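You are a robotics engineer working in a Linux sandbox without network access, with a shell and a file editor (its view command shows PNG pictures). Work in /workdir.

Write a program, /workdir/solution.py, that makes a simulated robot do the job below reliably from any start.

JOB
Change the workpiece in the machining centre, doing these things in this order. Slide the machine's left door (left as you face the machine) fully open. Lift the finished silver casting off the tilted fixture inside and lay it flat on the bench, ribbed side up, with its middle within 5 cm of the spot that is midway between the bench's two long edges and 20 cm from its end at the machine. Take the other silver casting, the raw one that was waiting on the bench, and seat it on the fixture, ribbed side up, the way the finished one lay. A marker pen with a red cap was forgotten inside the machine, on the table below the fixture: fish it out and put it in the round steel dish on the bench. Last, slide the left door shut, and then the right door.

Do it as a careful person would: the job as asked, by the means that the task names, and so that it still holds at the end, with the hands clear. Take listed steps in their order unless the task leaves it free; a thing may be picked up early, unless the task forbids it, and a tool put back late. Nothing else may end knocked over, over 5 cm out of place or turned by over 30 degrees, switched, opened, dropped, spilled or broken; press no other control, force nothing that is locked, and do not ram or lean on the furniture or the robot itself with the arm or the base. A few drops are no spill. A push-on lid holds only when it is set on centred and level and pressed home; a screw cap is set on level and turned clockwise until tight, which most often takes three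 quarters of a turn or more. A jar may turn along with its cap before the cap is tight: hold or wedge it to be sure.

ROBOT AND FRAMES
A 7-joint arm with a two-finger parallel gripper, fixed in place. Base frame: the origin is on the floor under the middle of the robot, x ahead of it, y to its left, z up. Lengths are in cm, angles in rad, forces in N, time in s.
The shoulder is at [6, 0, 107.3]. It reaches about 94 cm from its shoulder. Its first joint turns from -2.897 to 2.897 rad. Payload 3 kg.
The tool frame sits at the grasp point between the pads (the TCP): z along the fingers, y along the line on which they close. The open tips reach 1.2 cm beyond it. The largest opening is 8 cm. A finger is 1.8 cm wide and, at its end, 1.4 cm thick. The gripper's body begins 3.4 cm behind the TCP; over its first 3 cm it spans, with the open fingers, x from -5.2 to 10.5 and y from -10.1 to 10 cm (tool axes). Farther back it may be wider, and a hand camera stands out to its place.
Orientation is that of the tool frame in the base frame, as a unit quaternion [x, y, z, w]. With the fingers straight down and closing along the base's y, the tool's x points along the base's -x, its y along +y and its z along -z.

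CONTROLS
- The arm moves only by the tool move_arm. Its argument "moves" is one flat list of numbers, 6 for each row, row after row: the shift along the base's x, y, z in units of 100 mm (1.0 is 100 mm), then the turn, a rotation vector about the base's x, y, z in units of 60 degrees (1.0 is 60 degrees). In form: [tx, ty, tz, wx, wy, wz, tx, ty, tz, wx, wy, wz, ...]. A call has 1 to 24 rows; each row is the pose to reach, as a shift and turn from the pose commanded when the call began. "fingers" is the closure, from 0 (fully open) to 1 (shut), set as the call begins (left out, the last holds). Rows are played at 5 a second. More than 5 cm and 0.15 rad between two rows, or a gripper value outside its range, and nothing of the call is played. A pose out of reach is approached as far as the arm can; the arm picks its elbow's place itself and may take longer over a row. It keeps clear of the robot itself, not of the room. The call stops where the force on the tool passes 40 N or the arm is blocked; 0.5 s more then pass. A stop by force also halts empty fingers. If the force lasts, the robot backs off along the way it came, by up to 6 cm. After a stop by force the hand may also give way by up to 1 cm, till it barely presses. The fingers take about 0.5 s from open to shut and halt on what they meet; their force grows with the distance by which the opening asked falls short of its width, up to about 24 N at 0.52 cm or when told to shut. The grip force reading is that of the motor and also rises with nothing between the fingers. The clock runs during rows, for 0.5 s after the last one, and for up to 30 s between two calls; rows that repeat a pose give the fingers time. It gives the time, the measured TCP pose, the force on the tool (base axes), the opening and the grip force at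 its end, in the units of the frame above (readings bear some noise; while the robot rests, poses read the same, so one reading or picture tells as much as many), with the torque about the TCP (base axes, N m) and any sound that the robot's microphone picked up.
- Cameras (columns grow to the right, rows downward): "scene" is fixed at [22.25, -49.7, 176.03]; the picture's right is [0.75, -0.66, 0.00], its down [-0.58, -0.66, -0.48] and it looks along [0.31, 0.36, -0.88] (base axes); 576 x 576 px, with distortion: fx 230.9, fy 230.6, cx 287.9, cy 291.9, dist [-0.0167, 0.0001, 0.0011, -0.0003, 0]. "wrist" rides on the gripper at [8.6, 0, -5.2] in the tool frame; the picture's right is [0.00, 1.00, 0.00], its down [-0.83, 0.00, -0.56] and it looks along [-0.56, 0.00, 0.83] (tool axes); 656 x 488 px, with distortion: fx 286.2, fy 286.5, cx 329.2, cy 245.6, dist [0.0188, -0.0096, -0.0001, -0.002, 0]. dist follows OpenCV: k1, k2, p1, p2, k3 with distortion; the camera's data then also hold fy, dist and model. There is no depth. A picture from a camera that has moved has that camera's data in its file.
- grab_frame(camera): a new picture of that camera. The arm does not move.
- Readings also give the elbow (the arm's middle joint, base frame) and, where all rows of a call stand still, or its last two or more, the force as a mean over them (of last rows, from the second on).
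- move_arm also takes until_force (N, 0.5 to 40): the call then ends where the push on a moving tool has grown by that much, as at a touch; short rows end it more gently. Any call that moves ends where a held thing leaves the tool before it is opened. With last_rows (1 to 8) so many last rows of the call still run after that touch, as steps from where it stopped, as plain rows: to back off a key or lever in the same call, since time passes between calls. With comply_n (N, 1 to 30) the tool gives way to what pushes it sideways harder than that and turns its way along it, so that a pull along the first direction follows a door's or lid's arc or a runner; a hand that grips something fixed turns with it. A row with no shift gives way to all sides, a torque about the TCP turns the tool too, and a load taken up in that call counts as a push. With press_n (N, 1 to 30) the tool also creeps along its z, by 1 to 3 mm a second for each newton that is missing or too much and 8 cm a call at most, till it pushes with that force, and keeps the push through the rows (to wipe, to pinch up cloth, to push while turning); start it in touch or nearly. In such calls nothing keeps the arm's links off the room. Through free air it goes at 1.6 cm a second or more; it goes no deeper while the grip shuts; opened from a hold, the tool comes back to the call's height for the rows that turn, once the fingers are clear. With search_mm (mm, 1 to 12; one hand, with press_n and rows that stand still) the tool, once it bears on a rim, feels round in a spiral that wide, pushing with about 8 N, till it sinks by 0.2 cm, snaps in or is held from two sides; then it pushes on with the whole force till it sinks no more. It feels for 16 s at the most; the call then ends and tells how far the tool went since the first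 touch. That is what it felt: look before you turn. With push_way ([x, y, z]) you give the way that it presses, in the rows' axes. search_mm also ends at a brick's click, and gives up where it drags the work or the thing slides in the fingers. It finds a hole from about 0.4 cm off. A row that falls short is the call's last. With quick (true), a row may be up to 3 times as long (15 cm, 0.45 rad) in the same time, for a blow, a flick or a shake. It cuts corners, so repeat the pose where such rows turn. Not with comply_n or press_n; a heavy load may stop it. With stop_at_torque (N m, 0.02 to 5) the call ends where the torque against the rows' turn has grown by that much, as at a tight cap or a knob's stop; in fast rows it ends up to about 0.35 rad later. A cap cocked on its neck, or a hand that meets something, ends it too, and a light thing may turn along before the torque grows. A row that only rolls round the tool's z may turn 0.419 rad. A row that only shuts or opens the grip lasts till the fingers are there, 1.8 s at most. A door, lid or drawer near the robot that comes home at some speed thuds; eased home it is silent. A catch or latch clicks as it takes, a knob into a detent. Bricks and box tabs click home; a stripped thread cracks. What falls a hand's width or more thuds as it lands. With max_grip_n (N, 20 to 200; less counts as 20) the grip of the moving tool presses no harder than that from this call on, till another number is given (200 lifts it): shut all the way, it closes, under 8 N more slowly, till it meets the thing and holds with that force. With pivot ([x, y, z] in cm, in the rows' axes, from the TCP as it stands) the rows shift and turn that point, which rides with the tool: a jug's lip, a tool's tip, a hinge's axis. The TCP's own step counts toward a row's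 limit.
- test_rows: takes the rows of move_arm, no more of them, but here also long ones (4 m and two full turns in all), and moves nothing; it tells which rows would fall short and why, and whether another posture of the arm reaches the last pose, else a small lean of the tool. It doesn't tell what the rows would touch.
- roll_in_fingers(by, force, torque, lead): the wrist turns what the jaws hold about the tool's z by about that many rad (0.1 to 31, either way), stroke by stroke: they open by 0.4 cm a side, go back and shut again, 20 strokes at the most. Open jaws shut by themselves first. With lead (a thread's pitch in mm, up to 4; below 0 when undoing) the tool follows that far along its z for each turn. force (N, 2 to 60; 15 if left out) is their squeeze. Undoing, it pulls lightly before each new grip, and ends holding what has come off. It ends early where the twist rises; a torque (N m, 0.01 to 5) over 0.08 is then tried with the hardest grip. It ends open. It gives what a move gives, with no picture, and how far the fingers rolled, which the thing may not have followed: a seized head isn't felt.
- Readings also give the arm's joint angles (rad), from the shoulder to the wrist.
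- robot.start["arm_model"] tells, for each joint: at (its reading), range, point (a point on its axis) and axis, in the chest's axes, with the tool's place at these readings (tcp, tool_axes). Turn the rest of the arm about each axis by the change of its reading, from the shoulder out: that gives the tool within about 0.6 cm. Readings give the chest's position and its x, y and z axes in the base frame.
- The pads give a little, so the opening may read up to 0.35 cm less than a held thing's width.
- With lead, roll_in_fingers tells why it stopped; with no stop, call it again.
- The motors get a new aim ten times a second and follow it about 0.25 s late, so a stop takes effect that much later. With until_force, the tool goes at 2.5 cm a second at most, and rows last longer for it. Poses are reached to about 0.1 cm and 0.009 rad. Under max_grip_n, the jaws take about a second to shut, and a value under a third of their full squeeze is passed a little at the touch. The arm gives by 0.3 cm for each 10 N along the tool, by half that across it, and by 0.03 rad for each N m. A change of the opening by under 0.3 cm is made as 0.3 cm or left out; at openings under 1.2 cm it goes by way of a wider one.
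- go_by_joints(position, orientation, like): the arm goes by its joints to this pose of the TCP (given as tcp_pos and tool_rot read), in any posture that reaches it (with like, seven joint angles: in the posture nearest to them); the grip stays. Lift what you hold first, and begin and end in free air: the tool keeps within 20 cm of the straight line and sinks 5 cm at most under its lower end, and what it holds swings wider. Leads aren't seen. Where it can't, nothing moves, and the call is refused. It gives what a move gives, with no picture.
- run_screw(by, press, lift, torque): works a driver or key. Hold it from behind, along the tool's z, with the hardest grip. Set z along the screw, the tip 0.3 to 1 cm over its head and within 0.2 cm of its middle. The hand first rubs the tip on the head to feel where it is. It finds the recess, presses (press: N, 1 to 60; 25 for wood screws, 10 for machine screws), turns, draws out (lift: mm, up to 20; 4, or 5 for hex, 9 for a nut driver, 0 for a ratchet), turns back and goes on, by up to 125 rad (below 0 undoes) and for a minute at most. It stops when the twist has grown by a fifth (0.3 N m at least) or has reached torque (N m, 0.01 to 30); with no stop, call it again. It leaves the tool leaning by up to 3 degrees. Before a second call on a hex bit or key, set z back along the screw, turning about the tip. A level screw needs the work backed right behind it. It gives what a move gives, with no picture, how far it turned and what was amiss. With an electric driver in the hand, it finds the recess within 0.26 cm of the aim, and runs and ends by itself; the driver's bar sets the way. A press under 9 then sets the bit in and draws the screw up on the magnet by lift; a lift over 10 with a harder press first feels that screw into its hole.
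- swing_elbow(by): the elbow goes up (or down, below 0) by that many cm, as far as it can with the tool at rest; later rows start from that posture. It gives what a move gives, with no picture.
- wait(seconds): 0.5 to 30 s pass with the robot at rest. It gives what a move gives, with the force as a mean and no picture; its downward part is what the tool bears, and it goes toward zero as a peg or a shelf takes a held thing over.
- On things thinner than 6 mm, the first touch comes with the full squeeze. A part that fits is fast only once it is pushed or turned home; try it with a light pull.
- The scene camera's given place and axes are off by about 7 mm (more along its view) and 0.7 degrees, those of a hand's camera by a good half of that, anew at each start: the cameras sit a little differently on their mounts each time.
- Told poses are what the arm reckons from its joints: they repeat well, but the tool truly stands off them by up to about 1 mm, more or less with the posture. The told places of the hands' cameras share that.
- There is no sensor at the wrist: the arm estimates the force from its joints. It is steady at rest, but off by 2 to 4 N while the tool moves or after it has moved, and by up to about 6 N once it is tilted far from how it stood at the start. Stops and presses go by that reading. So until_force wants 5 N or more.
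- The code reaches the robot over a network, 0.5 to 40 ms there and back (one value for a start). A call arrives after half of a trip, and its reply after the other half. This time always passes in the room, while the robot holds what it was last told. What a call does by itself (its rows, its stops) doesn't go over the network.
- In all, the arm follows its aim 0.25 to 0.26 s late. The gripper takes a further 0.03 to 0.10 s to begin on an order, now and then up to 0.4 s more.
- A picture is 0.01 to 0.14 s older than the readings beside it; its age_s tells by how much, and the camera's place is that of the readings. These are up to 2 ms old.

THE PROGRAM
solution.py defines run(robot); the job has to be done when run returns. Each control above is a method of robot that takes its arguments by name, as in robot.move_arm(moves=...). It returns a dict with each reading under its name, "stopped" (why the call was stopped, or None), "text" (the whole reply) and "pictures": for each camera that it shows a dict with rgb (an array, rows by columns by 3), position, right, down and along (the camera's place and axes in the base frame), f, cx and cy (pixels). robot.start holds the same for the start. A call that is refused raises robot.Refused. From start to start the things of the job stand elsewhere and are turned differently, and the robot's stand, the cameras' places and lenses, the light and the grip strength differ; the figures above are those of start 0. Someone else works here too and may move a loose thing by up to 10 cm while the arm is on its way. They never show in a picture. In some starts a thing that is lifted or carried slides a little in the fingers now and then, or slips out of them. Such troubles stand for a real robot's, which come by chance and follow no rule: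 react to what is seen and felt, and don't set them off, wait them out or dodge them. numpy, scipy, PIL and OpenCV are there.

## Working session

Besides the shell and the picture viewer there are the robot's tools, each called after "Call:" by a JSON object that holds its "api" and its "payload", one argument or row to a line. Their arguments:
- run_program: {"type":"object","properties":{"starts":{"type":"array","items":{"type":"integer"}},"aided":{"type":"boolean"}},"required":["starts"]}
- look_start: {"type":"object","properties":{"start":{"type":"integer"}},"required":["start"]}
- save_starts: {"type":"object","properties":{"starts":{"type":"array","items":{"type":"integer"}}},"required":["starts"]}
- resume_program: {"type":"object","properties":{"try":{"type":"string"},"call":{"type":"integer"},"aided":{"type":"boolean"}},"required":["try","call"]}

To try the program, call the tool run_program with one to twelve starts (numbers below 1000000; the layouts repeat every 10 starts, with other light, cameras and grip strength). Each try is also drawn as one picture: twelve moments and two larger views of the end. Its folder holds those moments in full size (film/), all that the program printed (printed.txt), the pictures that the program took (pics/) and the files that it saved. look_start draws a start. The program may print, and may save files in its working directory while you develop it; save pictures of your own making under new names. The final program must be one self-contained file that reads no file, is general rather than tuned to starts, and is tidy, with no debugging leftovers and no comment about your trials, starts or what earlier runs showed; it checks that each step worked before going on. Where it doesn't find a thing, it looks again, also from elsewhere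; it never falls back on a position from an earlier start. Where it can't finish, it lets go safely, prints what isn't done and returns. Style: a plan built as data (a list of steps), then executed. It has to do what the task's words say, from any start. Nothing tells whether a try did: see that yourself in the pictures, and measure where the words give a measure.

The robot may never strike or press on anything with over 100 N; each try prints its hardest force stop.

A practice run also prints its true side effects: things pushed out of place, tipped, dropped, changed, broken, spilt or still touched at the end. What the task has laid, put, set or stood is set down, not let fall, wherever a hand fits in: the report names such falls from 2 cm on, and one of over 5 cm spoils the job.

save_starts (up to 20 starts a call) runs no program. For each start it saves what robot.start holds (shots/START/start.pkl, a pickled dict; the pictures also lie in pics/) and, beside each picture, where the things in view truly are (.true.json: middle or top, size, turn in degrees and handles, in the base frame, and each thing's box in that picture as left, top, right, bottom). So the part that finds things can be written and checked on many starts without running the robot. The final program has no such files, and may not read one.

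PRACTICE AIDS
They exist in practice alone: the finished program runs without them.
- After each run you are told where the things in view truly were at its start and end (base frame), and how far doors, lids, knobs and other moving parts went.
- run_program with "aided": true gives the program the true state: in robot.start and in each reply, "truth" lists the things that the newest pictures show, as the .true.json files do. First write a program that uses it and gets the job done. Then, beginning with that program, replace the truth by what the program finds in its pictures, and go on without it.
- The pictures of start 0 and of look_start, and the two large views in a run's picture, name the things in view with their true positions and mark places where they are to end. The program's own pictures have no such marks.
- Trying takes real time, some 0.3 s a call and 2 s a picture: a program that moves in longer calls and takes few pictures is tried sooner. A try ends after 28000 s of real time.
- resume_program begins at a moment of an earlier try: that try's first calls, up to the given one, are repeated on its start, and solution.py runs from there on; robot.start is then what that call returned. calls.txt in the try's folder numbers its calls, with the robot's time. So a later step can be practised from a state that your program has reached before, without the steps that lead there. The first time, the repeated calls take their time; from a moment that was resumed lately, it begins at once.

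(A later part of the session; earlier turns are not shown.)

View /workdir/v/a.png

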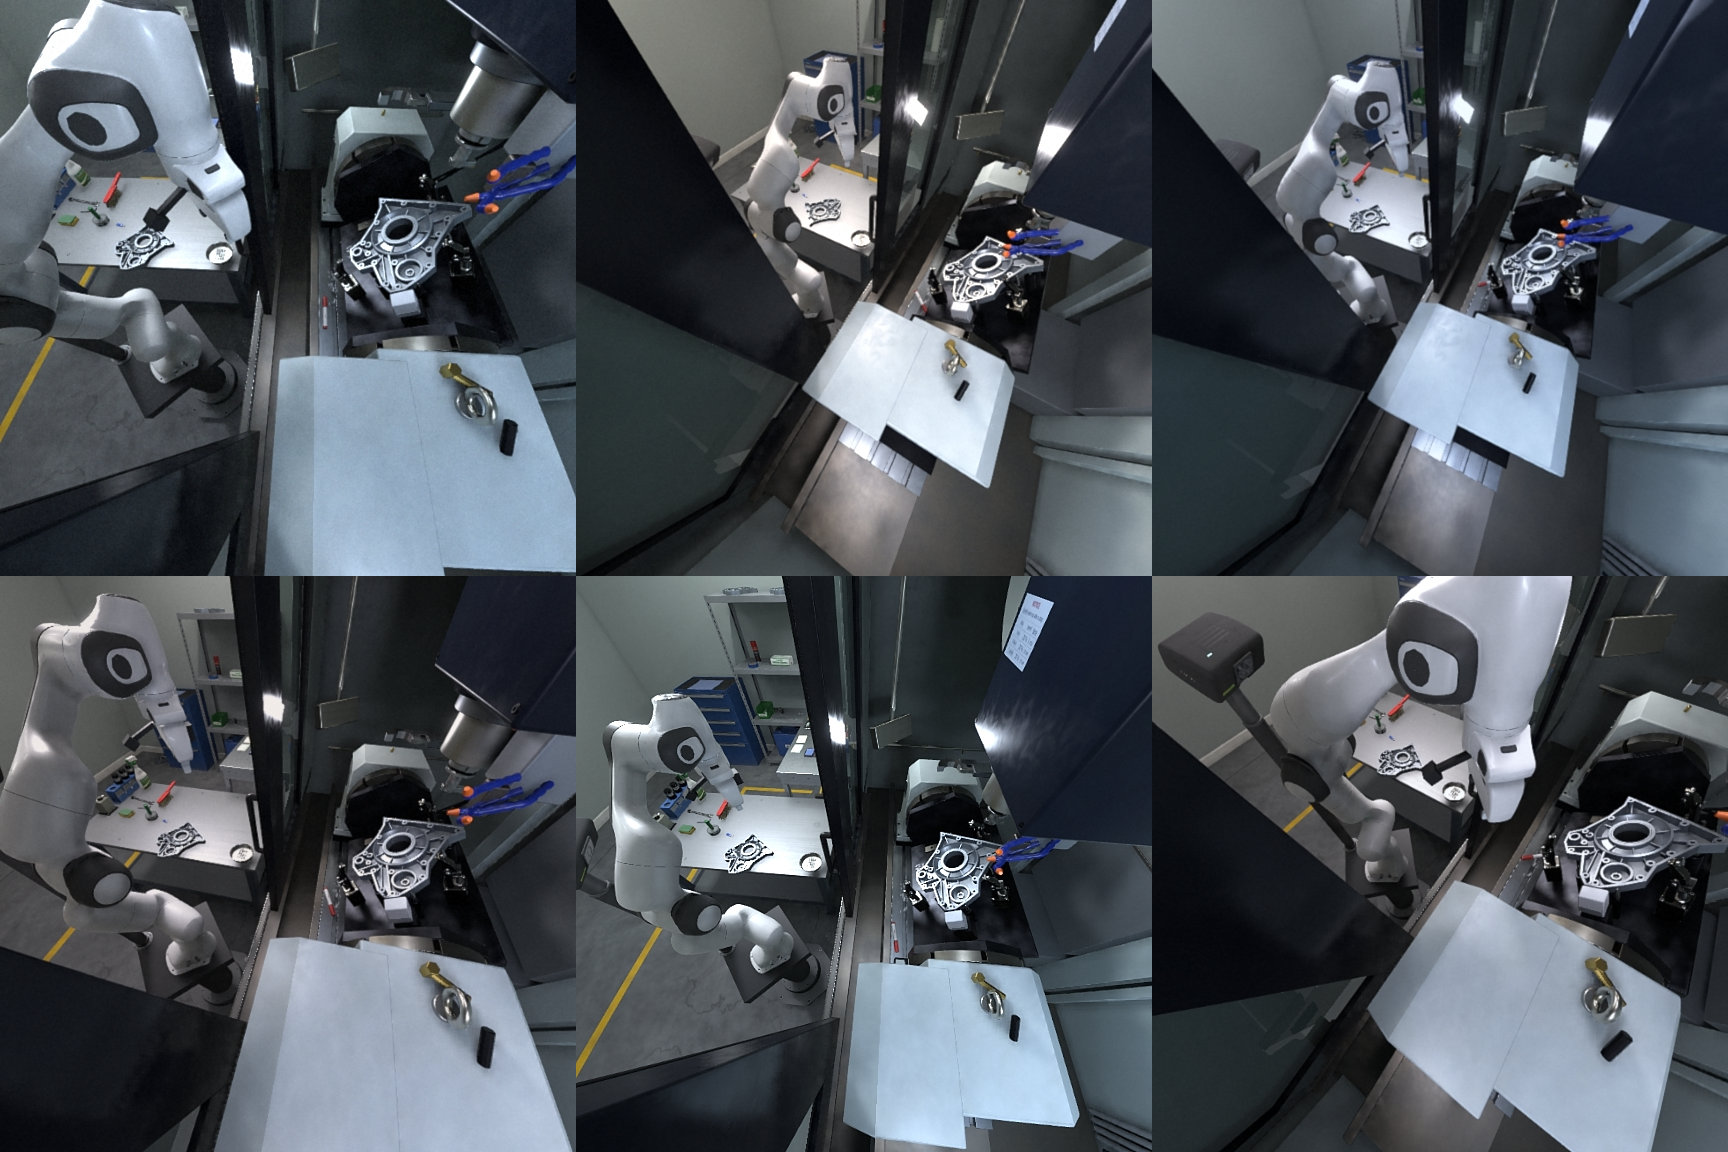

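View /workdir/v/b.png

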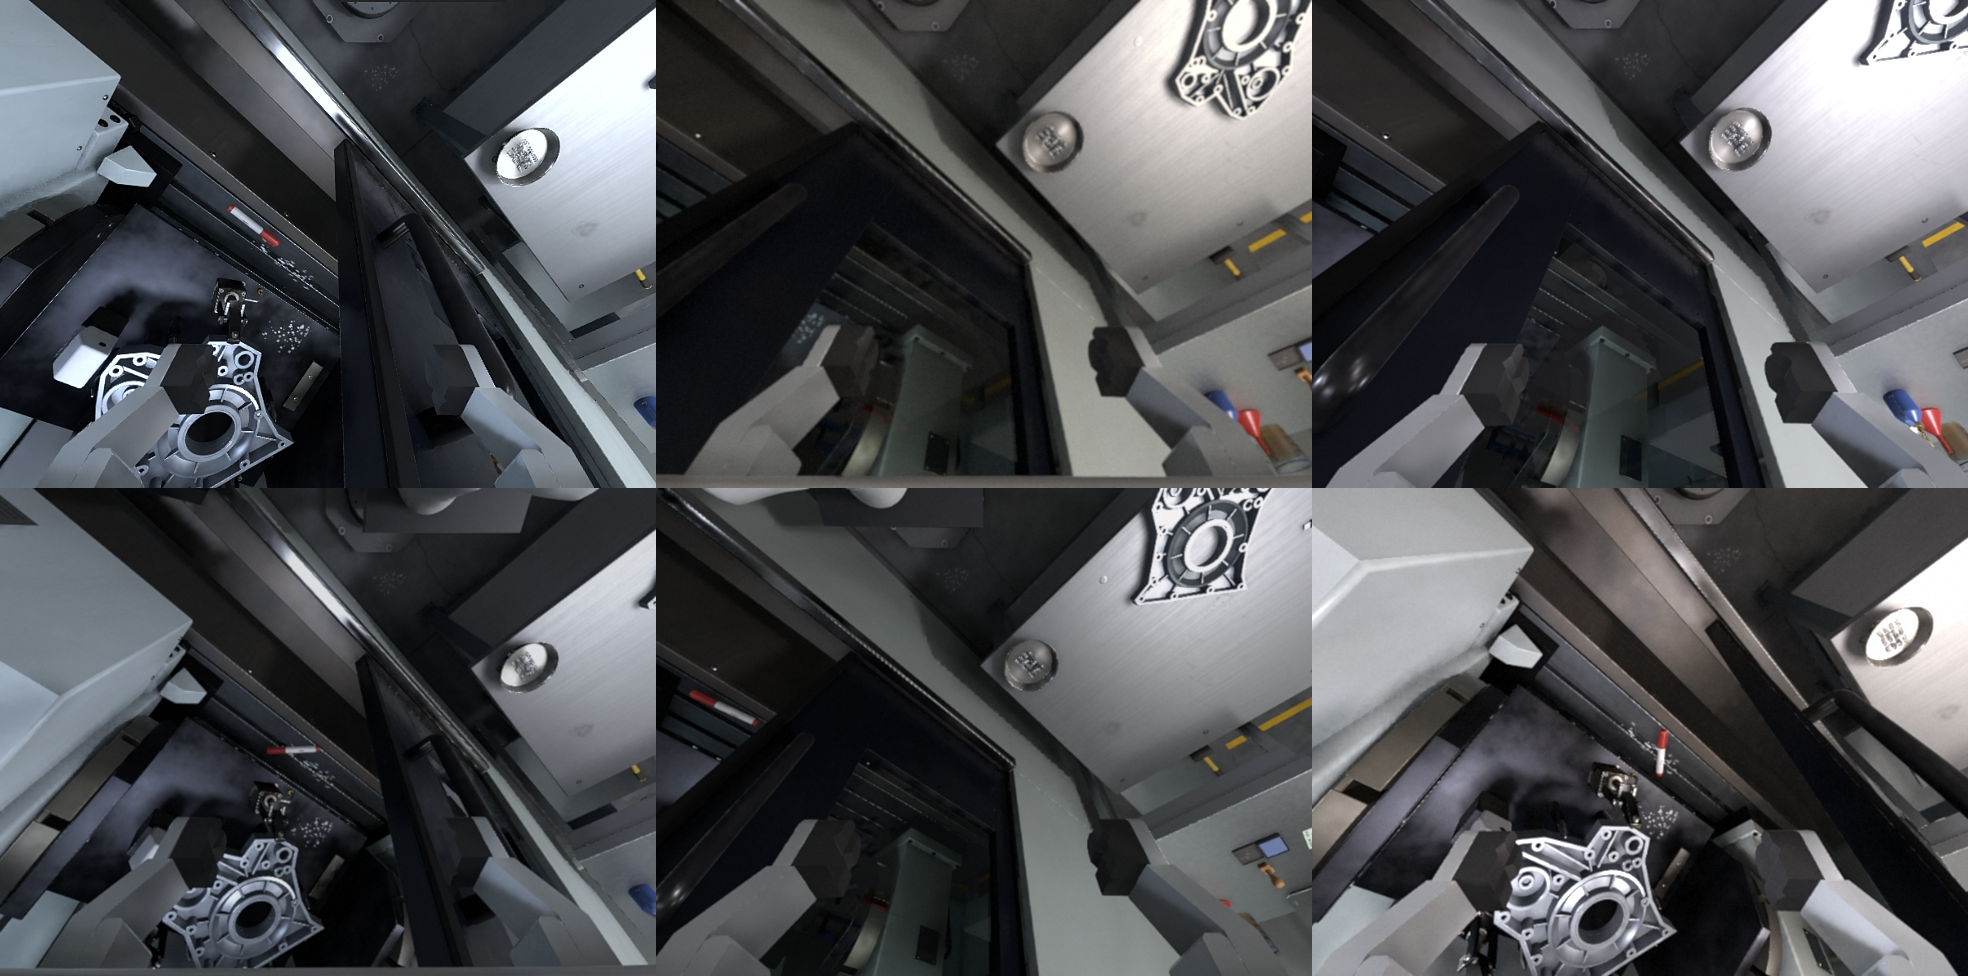

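```bash
mkdir -p /workdir/dev && cd /workdir/dev && cat > base.py <<'EOF'
import math, time, pickle
import numpy as np, cv2
from scipy.spatial.transform import Rotation as Rot

def unit(v):
    v=np.asarray(v,float); return v/np.linalg.norm(v)
def pose(p,R=None):
    T=np.eye(4); T[:3,3]=p
    if R is not None: T[:3,:3]=R
    return T
def rotv(v): return Rot.from_rotvec(v).as_matrix()
def aim(z,x):
    z=unit(z); x=np.asarray(x,float); x=unit(x-z*(x@z)); return np.column_stack([x,np.cross(z,x),z])
def tool(p,yaw,pitch,roll=0):
    """fingers lean by pitch (deg, from straight down) toward heading yaw (deg); camera behind"""
    R=rotv([0,0,math.radians(yaw)])@rotv([0,-math.radians(pitch),0])@np.diag([-1.,1,-1])@rotv([0,0,math.radians(roll)])
    return pose(p,R)
CAM=pose([8.6,0,-5.2],np.column_stack([[0,1,0],unit([-.8274,0,-.5616]),unit([-.5616,0,.8274])]))
class Kin:
    def __init__(s,m,chest=(0,0,107.3)):
        s.q0=np.array(m['at']); s.lim=np.array(m['range']); s.pt=np.array(m['point'])+chest; s.ax=np.array([unit(a) for a in m['axis']])
        s.T0=pose(np.array(m['tcp'])+chest,np.array(m['tool_axes']).T)
    def chain(s,q):
        T=np.eye(4); P=[];A=[];Ts=[]
        for i in range(7):
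            P.append(T[:3,:3]@s.pt[i]+T[:3,3]); A.append(T[:3,:3]@s.ax[i])
            R=rotv(s.ax[i]*(q[i]-s.q0[i])); T=T@pose(s.pt[i]-R@s.pt[i],R); Ts.append(T)
        return T@s.T0,np.array(P),np.array(A)
    def fk(s,q): return s.chain(q)[0]
    def ik(s,T,q,it=100,margin=0.05):
        q=np.array(q,float)
        for _ in range(it):
            F,P,A=s.chain(q)
            e=np.r_[(T[:3,3]-F[:3,3])/30,Rot.from_matrix(T[:3,:3]@F[:3,:3].T).as_rotvec()]
            if np.linalg.norm(e)<1e-4: break
            J=np.vstack([np.cross(A,F[:3,3]-P).T/30,A.T])
            dq=J.T@np.linalg.solve(J@J.T+1e-3*np.eye(6),e)
            dq*=min(1,0.3/np.abs(dq).max())
            q=np.clip(q+dq,s.lim[:,0]+margin,s.lim[:,1]-margin)
        return q,np.linalg.norm(e)
class Arm:
    def __init__(s,robot):
        s.r=robot; s.last=robot.start; s.n=0; s.log=[]
    @property
    def T(s): return pose(s.last['tcp_pos'],Rot.from_quat(s.last['tool_rot']).as_matrix())
    def call(s,name,**k):
        s.last=getattr(s.r,name)(**k); return s.last
    def rows(s,targets,step=4.5,turn=0.13):
        out=[];A=s.T
        for B in targets:
            w=Rot.from_matrix(B[:3,:3]@A[:3,:3].T).as_rotvec(); d=B[:3,3]-A[:3,3]
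            n=max(1,math.ceil(max(np.linalg.norm(d)/step,np.linalg.norm(w)/turn)))
            out+=[pose(A[:3,3]+d*k/n,rotv(w*k/n)@A[:3,:3]) for k in range(1,n+1)]
            A=B
        return out
    def go(s,*targets,step=4.5,turn=0.13,show=True,**k):
        rows=s.rows(targets,step,turn)
        while rows:
            A=s.T; part,rows=rows[:24],rows[24:]
            mv=[]
            for B in part: mv+=list((B[:3,3]-A[:3,3])/10)+list(Rot.from_matrix(B[:3,:3]@A[:3,:3].T).as_rotvec()/(math.pi/3))
            r=s.call('move_arm',moves=[float(x) for x in mv],**k)
            if r['stopped']: break
        if show: s.show(targets[-1])
        return r
    def show(s,B=None):
        r=s.last
        e='' if B is None else 'err %.2f %.3f'%(np.linalg.norm(B[:3,3]-s.T[:3,3]),Rot.from_matrix(B[:3,:3]@s.T[:3,:3].T).magnitude())
        print('t=%.1f'%r['time'],r['tcp_pos'],'F',r['force'],'M',r['ft_torque'],'w',r['gripper_width'],r['grasp_force'],'q',r['joint angles'],e,r['stopped'] or '', r.get('sound',''))
    def joints(s,T,like=None):
        k={} if like is None else {'like':[float(x) for x in like]}
        s.call('go_by_joints',position=[float(x) for x in T[:3,3]],orientation=[float(x) for x in Rot.from_matrix(T[:3,:3]).as_quat()],**k); s.show(T)
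    def grip(s,width,n=3,**k):
        s.call('move_arm',moves=[0.0]*6*n,fingers=float(np.clip(1-width/8,0,1)),**k); s.show()
    def snap(s,name,cam='wrist'):
        r=s.r.grab_frame(camera=cam); p=dict(r['pictures'][cam]); p['T']=s.T; p['truth']=r.get('truth'); p['width']=s.last['gripper_width']
        pickle.dump(p,open(name+'.pkl','wb')); return p
def truth(r):
    t=r.get('truth') or []
    if isinstance(t,dict): t=t.get('things',t)
    return {x['name']:x for x in t}
S=math.sqrt(.5)
def M(d,u,z,off=0.):
    """machine-aligned coordinates of layout 0 -> base"""
    return np.array([S*(d+u),S*(u-d)+off,z])
def look(eye,at,yaw):
    """tool pose that puts the wrist camera at eye, looking at a point; picture's down leans toward heading yaw"""
    z=unit(np.array(at)-eye); h=np.array([math.cos(math.radians(yaw)),math.sin(math.radians(yaw)),0])
    side=np.cross([0,0,1.],h); x=unit(side-z*(side@z))
    return pose(eye,np.column_stack([x,np.cross(z,x),z]))@np.linalg.inv(CAM)
EOF
cat > t1.py <<'EOF'
from base import *
d=pickle.load(open('../shots/0/start.pkl','rb')); K=Kin(d['arm_model'])
np.set_printoptions(precision=2,suppress=True,linewidth=150)
print(K.T0); 
d2=pickle.load(open('../shots/2/start.pkl','rb')); print(K.fk(d2['joint angles']),d2['tcp_pos'])
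print(K.chain(np.zeros(7)))
q0=d['joint angles']
for name,T in [('h0',tool(M(33.2,26.8,135),-45,60)),('h1',tool(M(33.2,71.6,135),-25,60)),('h2',tool(M(33.2,-30,135),-45,60)),('h3',tool(M(28.2,4,135),-45,60)),('h4',tool(M(28.2,4,140),-45,45)),
  ('c',tool(M(82.4,28.8,125.5),-45,35)),('c2',tool(M(78,28.8,123),-45,35)),('pen',tool(M(63.6,17.9,92.9),-45,0)),('goal',tool(M(0,87,74),45,0)),('goal',tool(M(0,80,74),45,0)),('raw',tool([25.7,82,74],76,0)),('raw',tool([25.7,82,74],76,20))]:
    q,e=K.ik(T,q0); print(name,q,round(e*30,2))
EOF
python3 t1.py
```

```text
[[ -1.    -0.    -0.    34.24]
 [ -0.     1.     0.   -15.48]
 [  0.     0.    -1.   143.31]
 [  0.     0.     0.     1.  ]]
[[ -1.    -0.     0.    37.05]
 [ -0.     1.     0.    24.89]
 [ -0.     0.    -1.   143.36]
 [  0.     0.     0.     1.  ]] [37.08, 24.89, 143.34]
(array([[  1.  ,  -0.  ,   0.  ,  -2.8 ],
       [  0.  ,   1.  ,  -0.  ,  -0.01],
       [ -0.  ,   0.  ,   1.  , 198.  ],
       [  0.  ,   0.  ,   0.  ,   1.  ]]), array([[  6.  ,   0.  , 107.3 ],
       [  6.  ,   0.  , 107.3 ],
       [  6.  ,   0.  , 138.9 ],
       [ 14.25,   0.  , 138.9 ],
       [  6.  ,  -0.01, 177.29],
       [  6.  ,  -0.01, 177.29],
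       [ -2.81,  -0.  , 188.  ]]), array([[ 0.,  0.,  1.],
       [-0.,  1.,  0.],
       [-0.,  0.,  1.],
       [-0.,  1.,  0.],
       [-0., -0.,  1.],
       [-0.,  1.,  0.],
       [ 0., -0.,  1.]]))
h0 [-0.58 -1.1   0.42  2.54 -0.2   0.75  0.68] 0.0
h1 [-0.22  0.41  1.02  1.31 -1.35  1.26  1.34] 0.0
h2 [-0.48 -1.25 -0.83  2.29 -0.46  0.85 -0.4 ] 0.0
h3 [-0.59 -1.55 -0.07  2.75 -0.26  0.91  0.2 ] 0.0
h4 [-0.53 -1.29 -0.07  2.39 -0.22  1.26  0.19] 0.0
c [-0.32  0.64 -0.23  0.91 -0.06  1.03  0.34] 0.0
c2 [-0.29  0.41 -0.18  1.33 -0.17  0.84  0.42] 0.0
pen [-0.34  0.36 -0.23  1.98  0.11  0.81  0.15] 0.0
goal [ 0.83  1.4   0.03  0.62 -0.03  1.11  0.06] 3.22
goal [ 0.55  1.22  0.47  1.09 -0.55  0.95  0.28] 0.0
raw [-1.75 -1.53  2.81  0.39  0.26  1.22 -0.03] 6.42
raw [-1.51 -1.5   2.44  0.73  0.91  0.75 -0.26] 0.0
```

```bash
cd /workdir/dev && cat > mk.sh <<'EOF'
#!/bin/bash
# usage: mk.sh script.py  -> builds an exploration solution.py
cat /workdir/dev/base.py "$@" > /workdir/solution.py
EOF
chmod +x mk.sh; cat > e1.py <<'EOF'
def run(robot):
    a=Arm(robot)
    print(type(robot.start.get('truth')))
    r=a.go(tool(M(25,13,145),-45,0)); print(r['text'], r.keys(), list(r['pictures']))
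    a.go(look(M(15,20,150),M(36,24,128),-45)); a.snap('h1')
    a.go(look(M(18,35,150),M(36,26,128),-60)); a.snap('h2')
    a.go(look(M(18,5,150),M(36,26,128),-20)); a.snap('h3')
    a.go(look(M(15,-15,155),M(36,-28,128),-60)); a.snap('h4')
    a.go(look(M(25,0,150),M(82,28,125),-30)); a.snap('c1')
    a.go(look(M(45,0,150),M(82,28,120),-20)); a.snap('c2')
    a.go(look(M(25,0,150),M(82,28,125),-30))
    a.go(tool(M(15,25,145),20,0))
    a.go(look(M(-10,50,130),M(-20,75,72),60)); a.snap('b1')
    a.go(look(M(-25,45,110),M(-36,63,72),80)); a.snap('b2')
    a.go(look(M(-33,58,105),M(-36,63,72),80)); a.snap('b3')
    a.snap('s1','scene')
EOF
./mk.sh e1.py
```

```text
(no output)
```

Call:
{"api": "run_program", "payload": {
  "starts": [0],
  "aided": true
}}

```text
start 0: the program ran to its end; ended at 25 s after 22 calls; force stops 0; side effects: cover doesn't lie flat; picture: runs/003_start0/film.png
truly, at the start (base frame, cm): left machine door middle [62.4, 6.0, 145.3], slid to 0.0 (shut 0.0, open 44.8); timing cover casting middle [78.7, -37.9, 125.5], turned -135.0 degrees; robot bench top [36.4, 105.0, 72.0], turned -135.0 degrees; raw timing cover middle [19.1, 70.1, 73.5], turned -135.0 degrees; fixture seat top [79.3, -38.6, 124.3], turned -135.0 degrees; marker pen middle [57.6, -32.3, 92.9], turned 45.0 degrees; chip dish middle [47.4, 34.6, 74.1], turned -135.0 degrees; right machine door middle [-8.3, -64.7, 145.3], slid to 44.8 (shut 0.0, open 44.8); front fixture clamp middle [61.1, -30.6, 117.7], turned to 72.0 degrees (shut 0.0, open 72.0)
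truly, at the end (base frame, cm): left machine door middle [62.4, 6.0, 145.3], slid to 0.0 (shut 0.0, open 44.8); timing cover casting middle [78.7, -37.9, 125.5], turned -135.0 degrees; robot bench top [36.4, 105.0, 72.0], turned -135.0 degrees; raw timing cover middle [19.1, 70.1, 73.5], turned -135.0 degrees; fixture seat top [79.3, -38.6, 124.3], turned -135.0 degrees; marker pen middle [57.6, -32.3, 92.9], turned 45.0 degrees; chip dish middle [47.4, 34.6, 74.1], turned -135.0 degrees; right machine door middle [-8.3, -64.7, 145.3], slid to 44.8 (shut 0.0, open 44.8); memory stick middle [14.5, 96.5, 72.4], turned -60.0 degrees
truly, parts that move: left machine door slides from 0 (shut) to 448 (open) mm: 0 at the start, 0 to 0 on the way, 0 at the end; right machine door slides from 0 (shut) to 448 (open) mm: 448 at the start, 448 to 448 on the way, 448 at the end; front fixture clamp turns from 0 (shut) to 72 (open) degrees: 72 at the start, 72 to 72 on the way, 72 at the end; mode dial turns from -60 (shut) to 60 (open) degrees: -20 at the start, -20 to -20 on the way, -20 at the end; single block key slides from 0 (shut) to 3 (open) mm: -0 at the start, -0 to -0 on the way, -0 at the end; dry run key slides from 0 (shut) to 3 (open) mm: -0 at the start, -0 to -0 on the way, -0 at the end; buzzer off key slides from 0 (shut) to 3 (open) mm: -0 at the start, -0 to -0 on the way, -0 at the end; optional stop key slides from 0 (shut) to 3 (open) mm: -0 at the start, -0 to -0 on the way, -0 at the end
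>
t=1.9 [26.79, -8.46, 145.03] F [1.0, -0.6, -1.8] M [0.29, 0.14, 0.05] w 8.01 0.0 q [-0.438, -0.677, 0.023, 1.644, 0.012, 2.171, 0.37] err 0.09 0.003  
time: 1.9
tcp_pos: [26.79, -8.46, 145.03]
tool_rot: [0.382, 0.924, -0.001, 0.001]
force: [1.0, -0.6, -1.8]
ft_torque: [0.29, 0.14, 0.05]
gripper_width: 8.01
grasp_force: 0.0
joint angles: [-0.438, -0.677, 0.023, 1.644, 0.012, 2.171, 0.37]
elbow: [-6.0, 5.82, 137.09]
joints allow a turn about the tool's z of: [3.491, -6.283]
chest position: [0.01, 0.0, 107.29]
chest axes: [[1.0, 0.0, 0.0], [0.0, 1.0, 0.0001], [0.0, -0.0001, 1.0]] dict_keys(['stopped', 'text', 'time', 'tcp_pos', 'tool_rot', 'force', 'ft_torque', 'gripper_width', 'grasp_force', 'joint angles', 'elbow', "joints allow a turn about the tool's z of", 'chest position', 'chest axes', 'truth', 'pictures']) []
t=2.9 [32.3, -2.21, 146.3] F [1.3, 0.1, 0.7] M [0.08, 0.09, -0.08] w 8.01 0.1 q [-0.41, -0.698, 0.133, 1.67, 0.113, 1.979, 0.459] err 0.15 0.008  
t=4.3 [40.88, 3.41, 146.11] F [0.5, 0.4, -1.3] M [0.11, -0.03, 0.11] w 8.01 0.0 q [-0.571, -0.361, 0.503, 1.323, 0.002, 2.15, 1.033] err 0.13 0.005  
t=6.7 [26.01, -9.53, 147.36] F [-1.2, 0.2, -0.5] M [0.22, -0.04, -0.07] w 8.01 0.1 q [-0.225, -0.798, -0.19, 1.71, 0.159, 1.993, -0.168] err 0.13 0.005  
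t=9.2 [2.98, -29.9, 151.11] F [0.6, 0.2, -0.3] M [0.04, -0.12, 0.07] w 8.01 0.1 q [-0.529, -0.593, -0.419, 1.321, -0.518, 2.213, -0.066] err 0.10 0.006  
t=11.3 [27.08, -21.25, 150.64] F [0.5, 0.4, -2.4] M [-0.07, -0.33, 0.03] w 8.01 0.1 q [-0.201, -0.841, -0.286, 1.763, -0.099, 1.599, -0.122] err 0.10 0.005  
t=13.6 [41.53, -33.75, 148.47] F [-1.4, 1.6, 0.7] M [0.14, -0.19, -0.08] w 8.01 0.0 q [0.007, -0.147, -0.771, 1.18, 0.19, 1.772, -0.49] err 0.13 0.004  
t=15.9 [27.21, -21.11, 150.53] F [-2.0, -0.3, -0.5] M [0.26, -0.27, 0.19] w 8.01 0.1 q [-0.164, -0.845, -0.295, 1.761, -0.119, 1.607, -0.094] err 0.17 0.006  
t=18.0 [28.2, 7.12, 144.97] F [1.4, 0.1, 0.7] M [0.24, 0.1, 0.18] w 8.01 0.0 q [0.052, -0.665, 0.105, 1.634, 0.073, 2.166, -0.173] err 0.10 0.005  
t=21.5 [31.73, 49.24, 123.57] F [0.5, 1.2, 0.0] M [0.08, 0.05, -0.04] w 8.01 0.0 q [0.346, 0.15, 0.799, 1.48, -0.049, 1.714, 0.08] err 0.10 0.007  
t=23.2 [15.83, 57.35, 104.01] F [1.1, -1.0, -0.6] M [0.58, -0.03, 0.02] w 8.01 0.1 q [0.586, 0.276, 0.892, 1.892, -0.255, 1.182, 0.199] err 0.08 0.004  
t=24.8 [18.63, 69.4, 97.0] F [0.8, 0.2, 0.2] M [0.24, -0.04, -0.06] w 8.01 0.0 q [1.182, 1.121, 0.62, 0.613, -0.503, 1.908, 0.138] err 0.63 0.019
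```

```bash
cd /workdir; ls runs/003_start0 runs/003_start0/pics; cat runs/003_start0/calls.txt | cut -c1-150 | head -8; cat > dev/sheet.py <<'EOF'
import sys,pickle,numpy as np,cv2
# sheet.py out cols scale files...
out,cols,sc=sys.argv[1],int(sys.argv[2]),float(sys.argv[3]); ims=[]
g=1.0
for f in sys.argv[4:]:
    if f.startswith('g='): g=float(f[2:]); continue
    im=pickle.load(open(f,'rb'))['rgb'][:,:,::-1] if f.endswith('pkl') else cv2.imread(f)
    im=(255*(im/255.)**g).astype(np.uint8)
    im=cv2.resize(im,None,fx=sc,fy=sc,interpolation=cv2.INTER_CUBIC if sc>1 else cv2.INTER_AREA)
    cv2.putText(im,f.split('/')[-1][:-4],(4,14),0,0.5,(0,255,255),1); ims.append(im)
h=max(i.shape[0] for i in ims); w=max(i.shape[1] for i in ims)
S=np.zeros((h*((len(ims)+cols-1)//cols),w*cols,3),np.uint8)
for k,i in enumerate(ims): S[k//cols*h:k//cols*h+i.shape[0],k%cols*w:k%cols*w+i.shape[1]]=i
cv2.imwrite(out,S)
EOF
cd runs/003_start0; python3 ../../dev/sheet.py ../../v/a.png 3 1 g=0.6 h1.pkl h2.pkl h3.pkl h4.pkl c1.pkl c2.pkl g=1 b1.pkl b2.pkl b3.pkl
```

```text
runs/003_start0:
b1.pkl
b2.pkl
b3.pkl
c1.pkl
c2.pkl
calls.txt
film
film.png
h1.pkl
h2.pkl
h3.pkl
h4.pkl
pics
printed.txt
s1.pkl
solution.py

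runs/003_start0/pics:
000_scene.json
000_scene.png
000_wrist.json
000_wrist.png
003_wrist.json
003_wrist.png
005_wrist.json
005_wrist.png
008_wrist.json
008_wrist.png
010_wrist.json
010_wrist.png
012_wrist.json
012_wrist.png
015_wrist.json
015_wrist.png
020_wrist.json
020_wrist.png
022_wrist.json
022_wrist.png
024_wrist.json
024_wrist.png
025_scene.json
025_scene.png
1 1.9 s move_arm
2 2.9 s move_arm
3 2.9 s grab_frame
4 4.3 s move_arm
5 4.4 s grab_frame
6 6.7 s move_arm
7 6.7 s grab_frame
8 9.2 s move_arm
```

View /workdir/v/a.png

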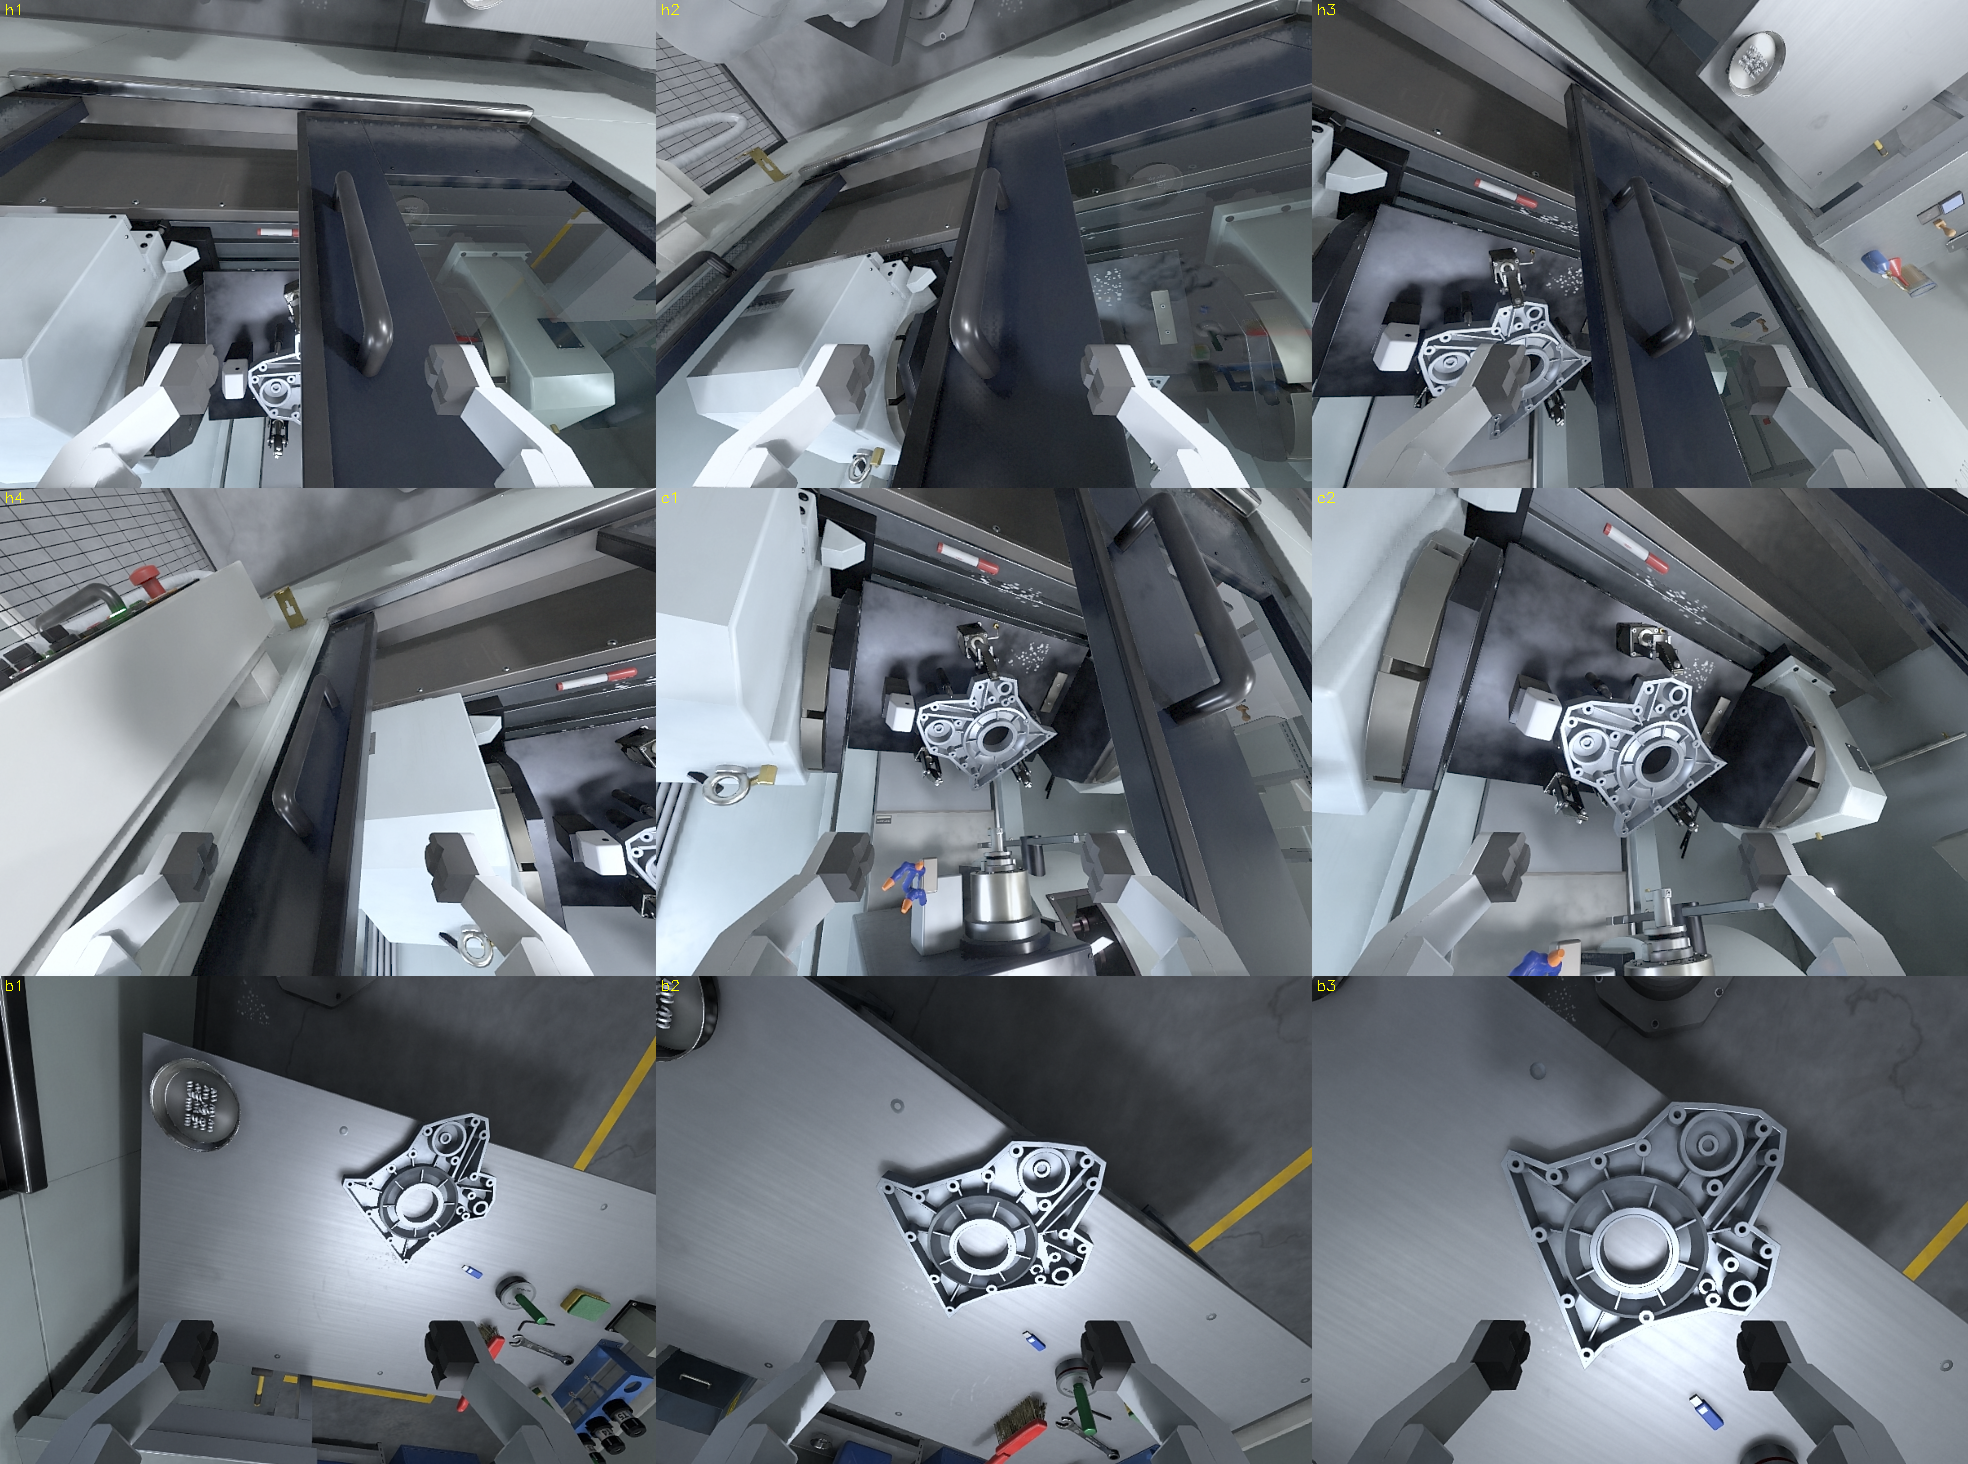

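View /workdir/runs/003_start0/film.png

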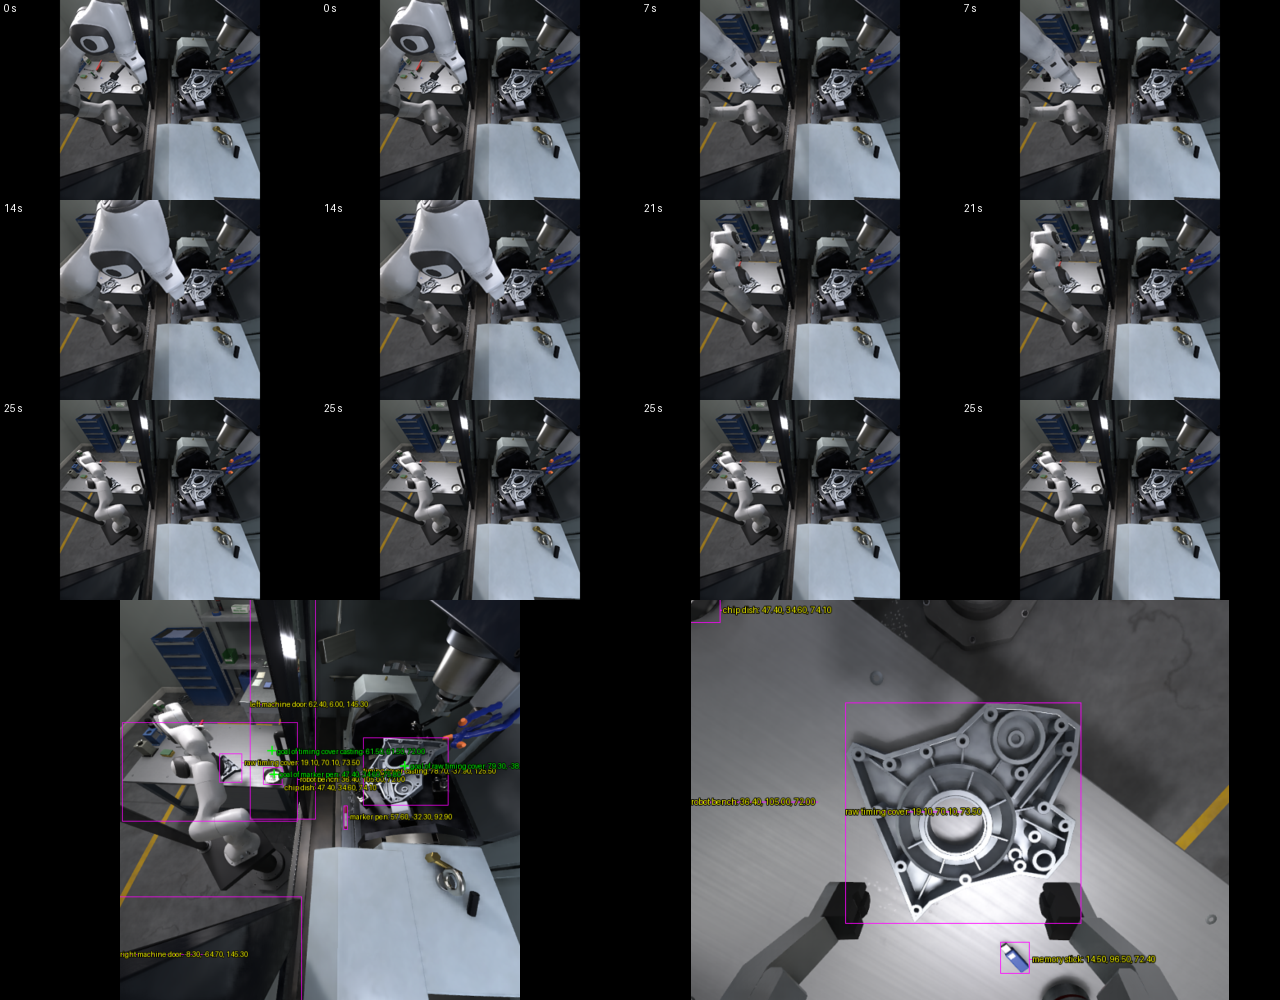

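```bash
cd /workdir/dev; cat >> base.py <<'EOF'
def camT(p): return pose(p['position'],np.column_stack([p['right'],p['down'],p['along']]))
def proj(p,X):
    C=(np.asarray(X,float)-p['position'])@np.column_stack([p['right'],p['down'],p['along']])
    x,y=C[...,0]/C[...,2],C[...,1]/C[...,2]; k1,k2,p1,p2,k3=p['dist']; r=x*x+y*y; g=1+r*(k1+r*(k2+r*k3))
    return np.stack([p['cx']+p['f']*(x*g+2*p1*x*y+p2*(r+2*x*x)),p['cy']+p['fy']*(y*g+p1*(r+2*y*y)+2*p2*x*y)],-1)
def rays(p,uv):
    K=np.array([[p['f'],0,p['cx']],[0,p['fy'],p['cy']],[0,0,1]])
    n=cv2.undistortPoints(np.asarray(uv,float).reshape(-1,1,2),K,np.array(p['dist'],float)).reshape(-1,2)
    d=np.c_[n,np.ones(len(n))]@np.array([p['right'],p['down'],p['along']]); return d/np.linalg.norm(d,axis=1,keepdims=True)
def tri(obs):
    A=np.zeros((3,3));b=np.zeros(3)
    for p,uv in obs:
        d=rays(p,uv)[0]; P=np.eye(3)-np.outer(d,d); A+=P; b+=P@p['position']
    X=np.linalg.solve(A,b); return X,[float(np.round(np.linalg.norm(proj(p,X)-uv),1)) for p,uv in obs]
def ortho(p,T,xr,yr,res):
    xs=np.arange(xr[0],xr[1],res); ys=np.arange(yr[1],yr[0],-res); X,Y=np.meshgrid(xs,ys)
    P=np.stack([X,Y,0*X],-1)@T[:3,:3].T+T[:3,3]; uv=proj(p,P).astype(np.float32)
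    return cv2.remap(p['rgb'],uv[...,0],uv[...,1],cv2.INTER_CUBIC)
def toM(X,off=0.): X=np.asarray(X,float); return np.stack([S*(X[...,0]-X[...,1]+off),S*(X[...,0]+X[...,1]-off),X[...,2]],-1)
def L(f): return pickle.load(open(f,'rb'))
def grid(im,xr,yr,res,step=5):
    im=np.ascontiguousarray(im)
    for x in range(math.ceil(xr[0]/step)*step,int(xr[1])+1,step):
        c=int(round((x-xr[0])/res)); cv2.line(im,(c,0),(c,8),(255,255,0)); cv2.putText(im,str(x),(c+2,20),0,0.4,(255,255,0))
        for y in range(math.ceil(yr[0]/step)*step,int(yr[1])+1,step):
            r=int(round((yr[1]-y)/res)); cv2.drawMarker(im,(c,r),(0,255,0),cv2.MARKER_CROSS,6)
    for y in range(math.ceil(yr[0]/step)*step,int(yr[1])+1,step):
        r=int(round((yr[1]-y)/res)); cv2.putText(im,str(y),(2,r+4),0,0.4,(255,255,0))
    return im
def save(f,*ims): cv2.imwrite('/workdir/v/'+f+'.png',np.hstack(ims)[:,:,::-1])
EOF
cat > t2.py <<'EOF'
from base import *
R='../runs/003_start0/'
T=pose([19.1,70.1,75],rotv([0,0,math.radians(-135)]))
xr=(-20,20);yr=(-20,20);res=0.045
a=grid(ortho(L(R+'b3.pkl'),T,xr,yr,res),xr,yr,res)
Rf=rotv([0,0,math.radians(-135)])@rotv([math.radians(35),0,0]); print(Rf[:,2])
T=pose(np.array([78.7,-37.9,125.5])+1.5*Rf[:,2],Rf)
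b=grid(ortho(L(R+'c2.pkl'),T,xr,yr,res),xr,yr,res)
save('a',a,b)
EOF
python3 t2.py
```

```text
[-0.40557979  0.40557979  0.81915204]
```

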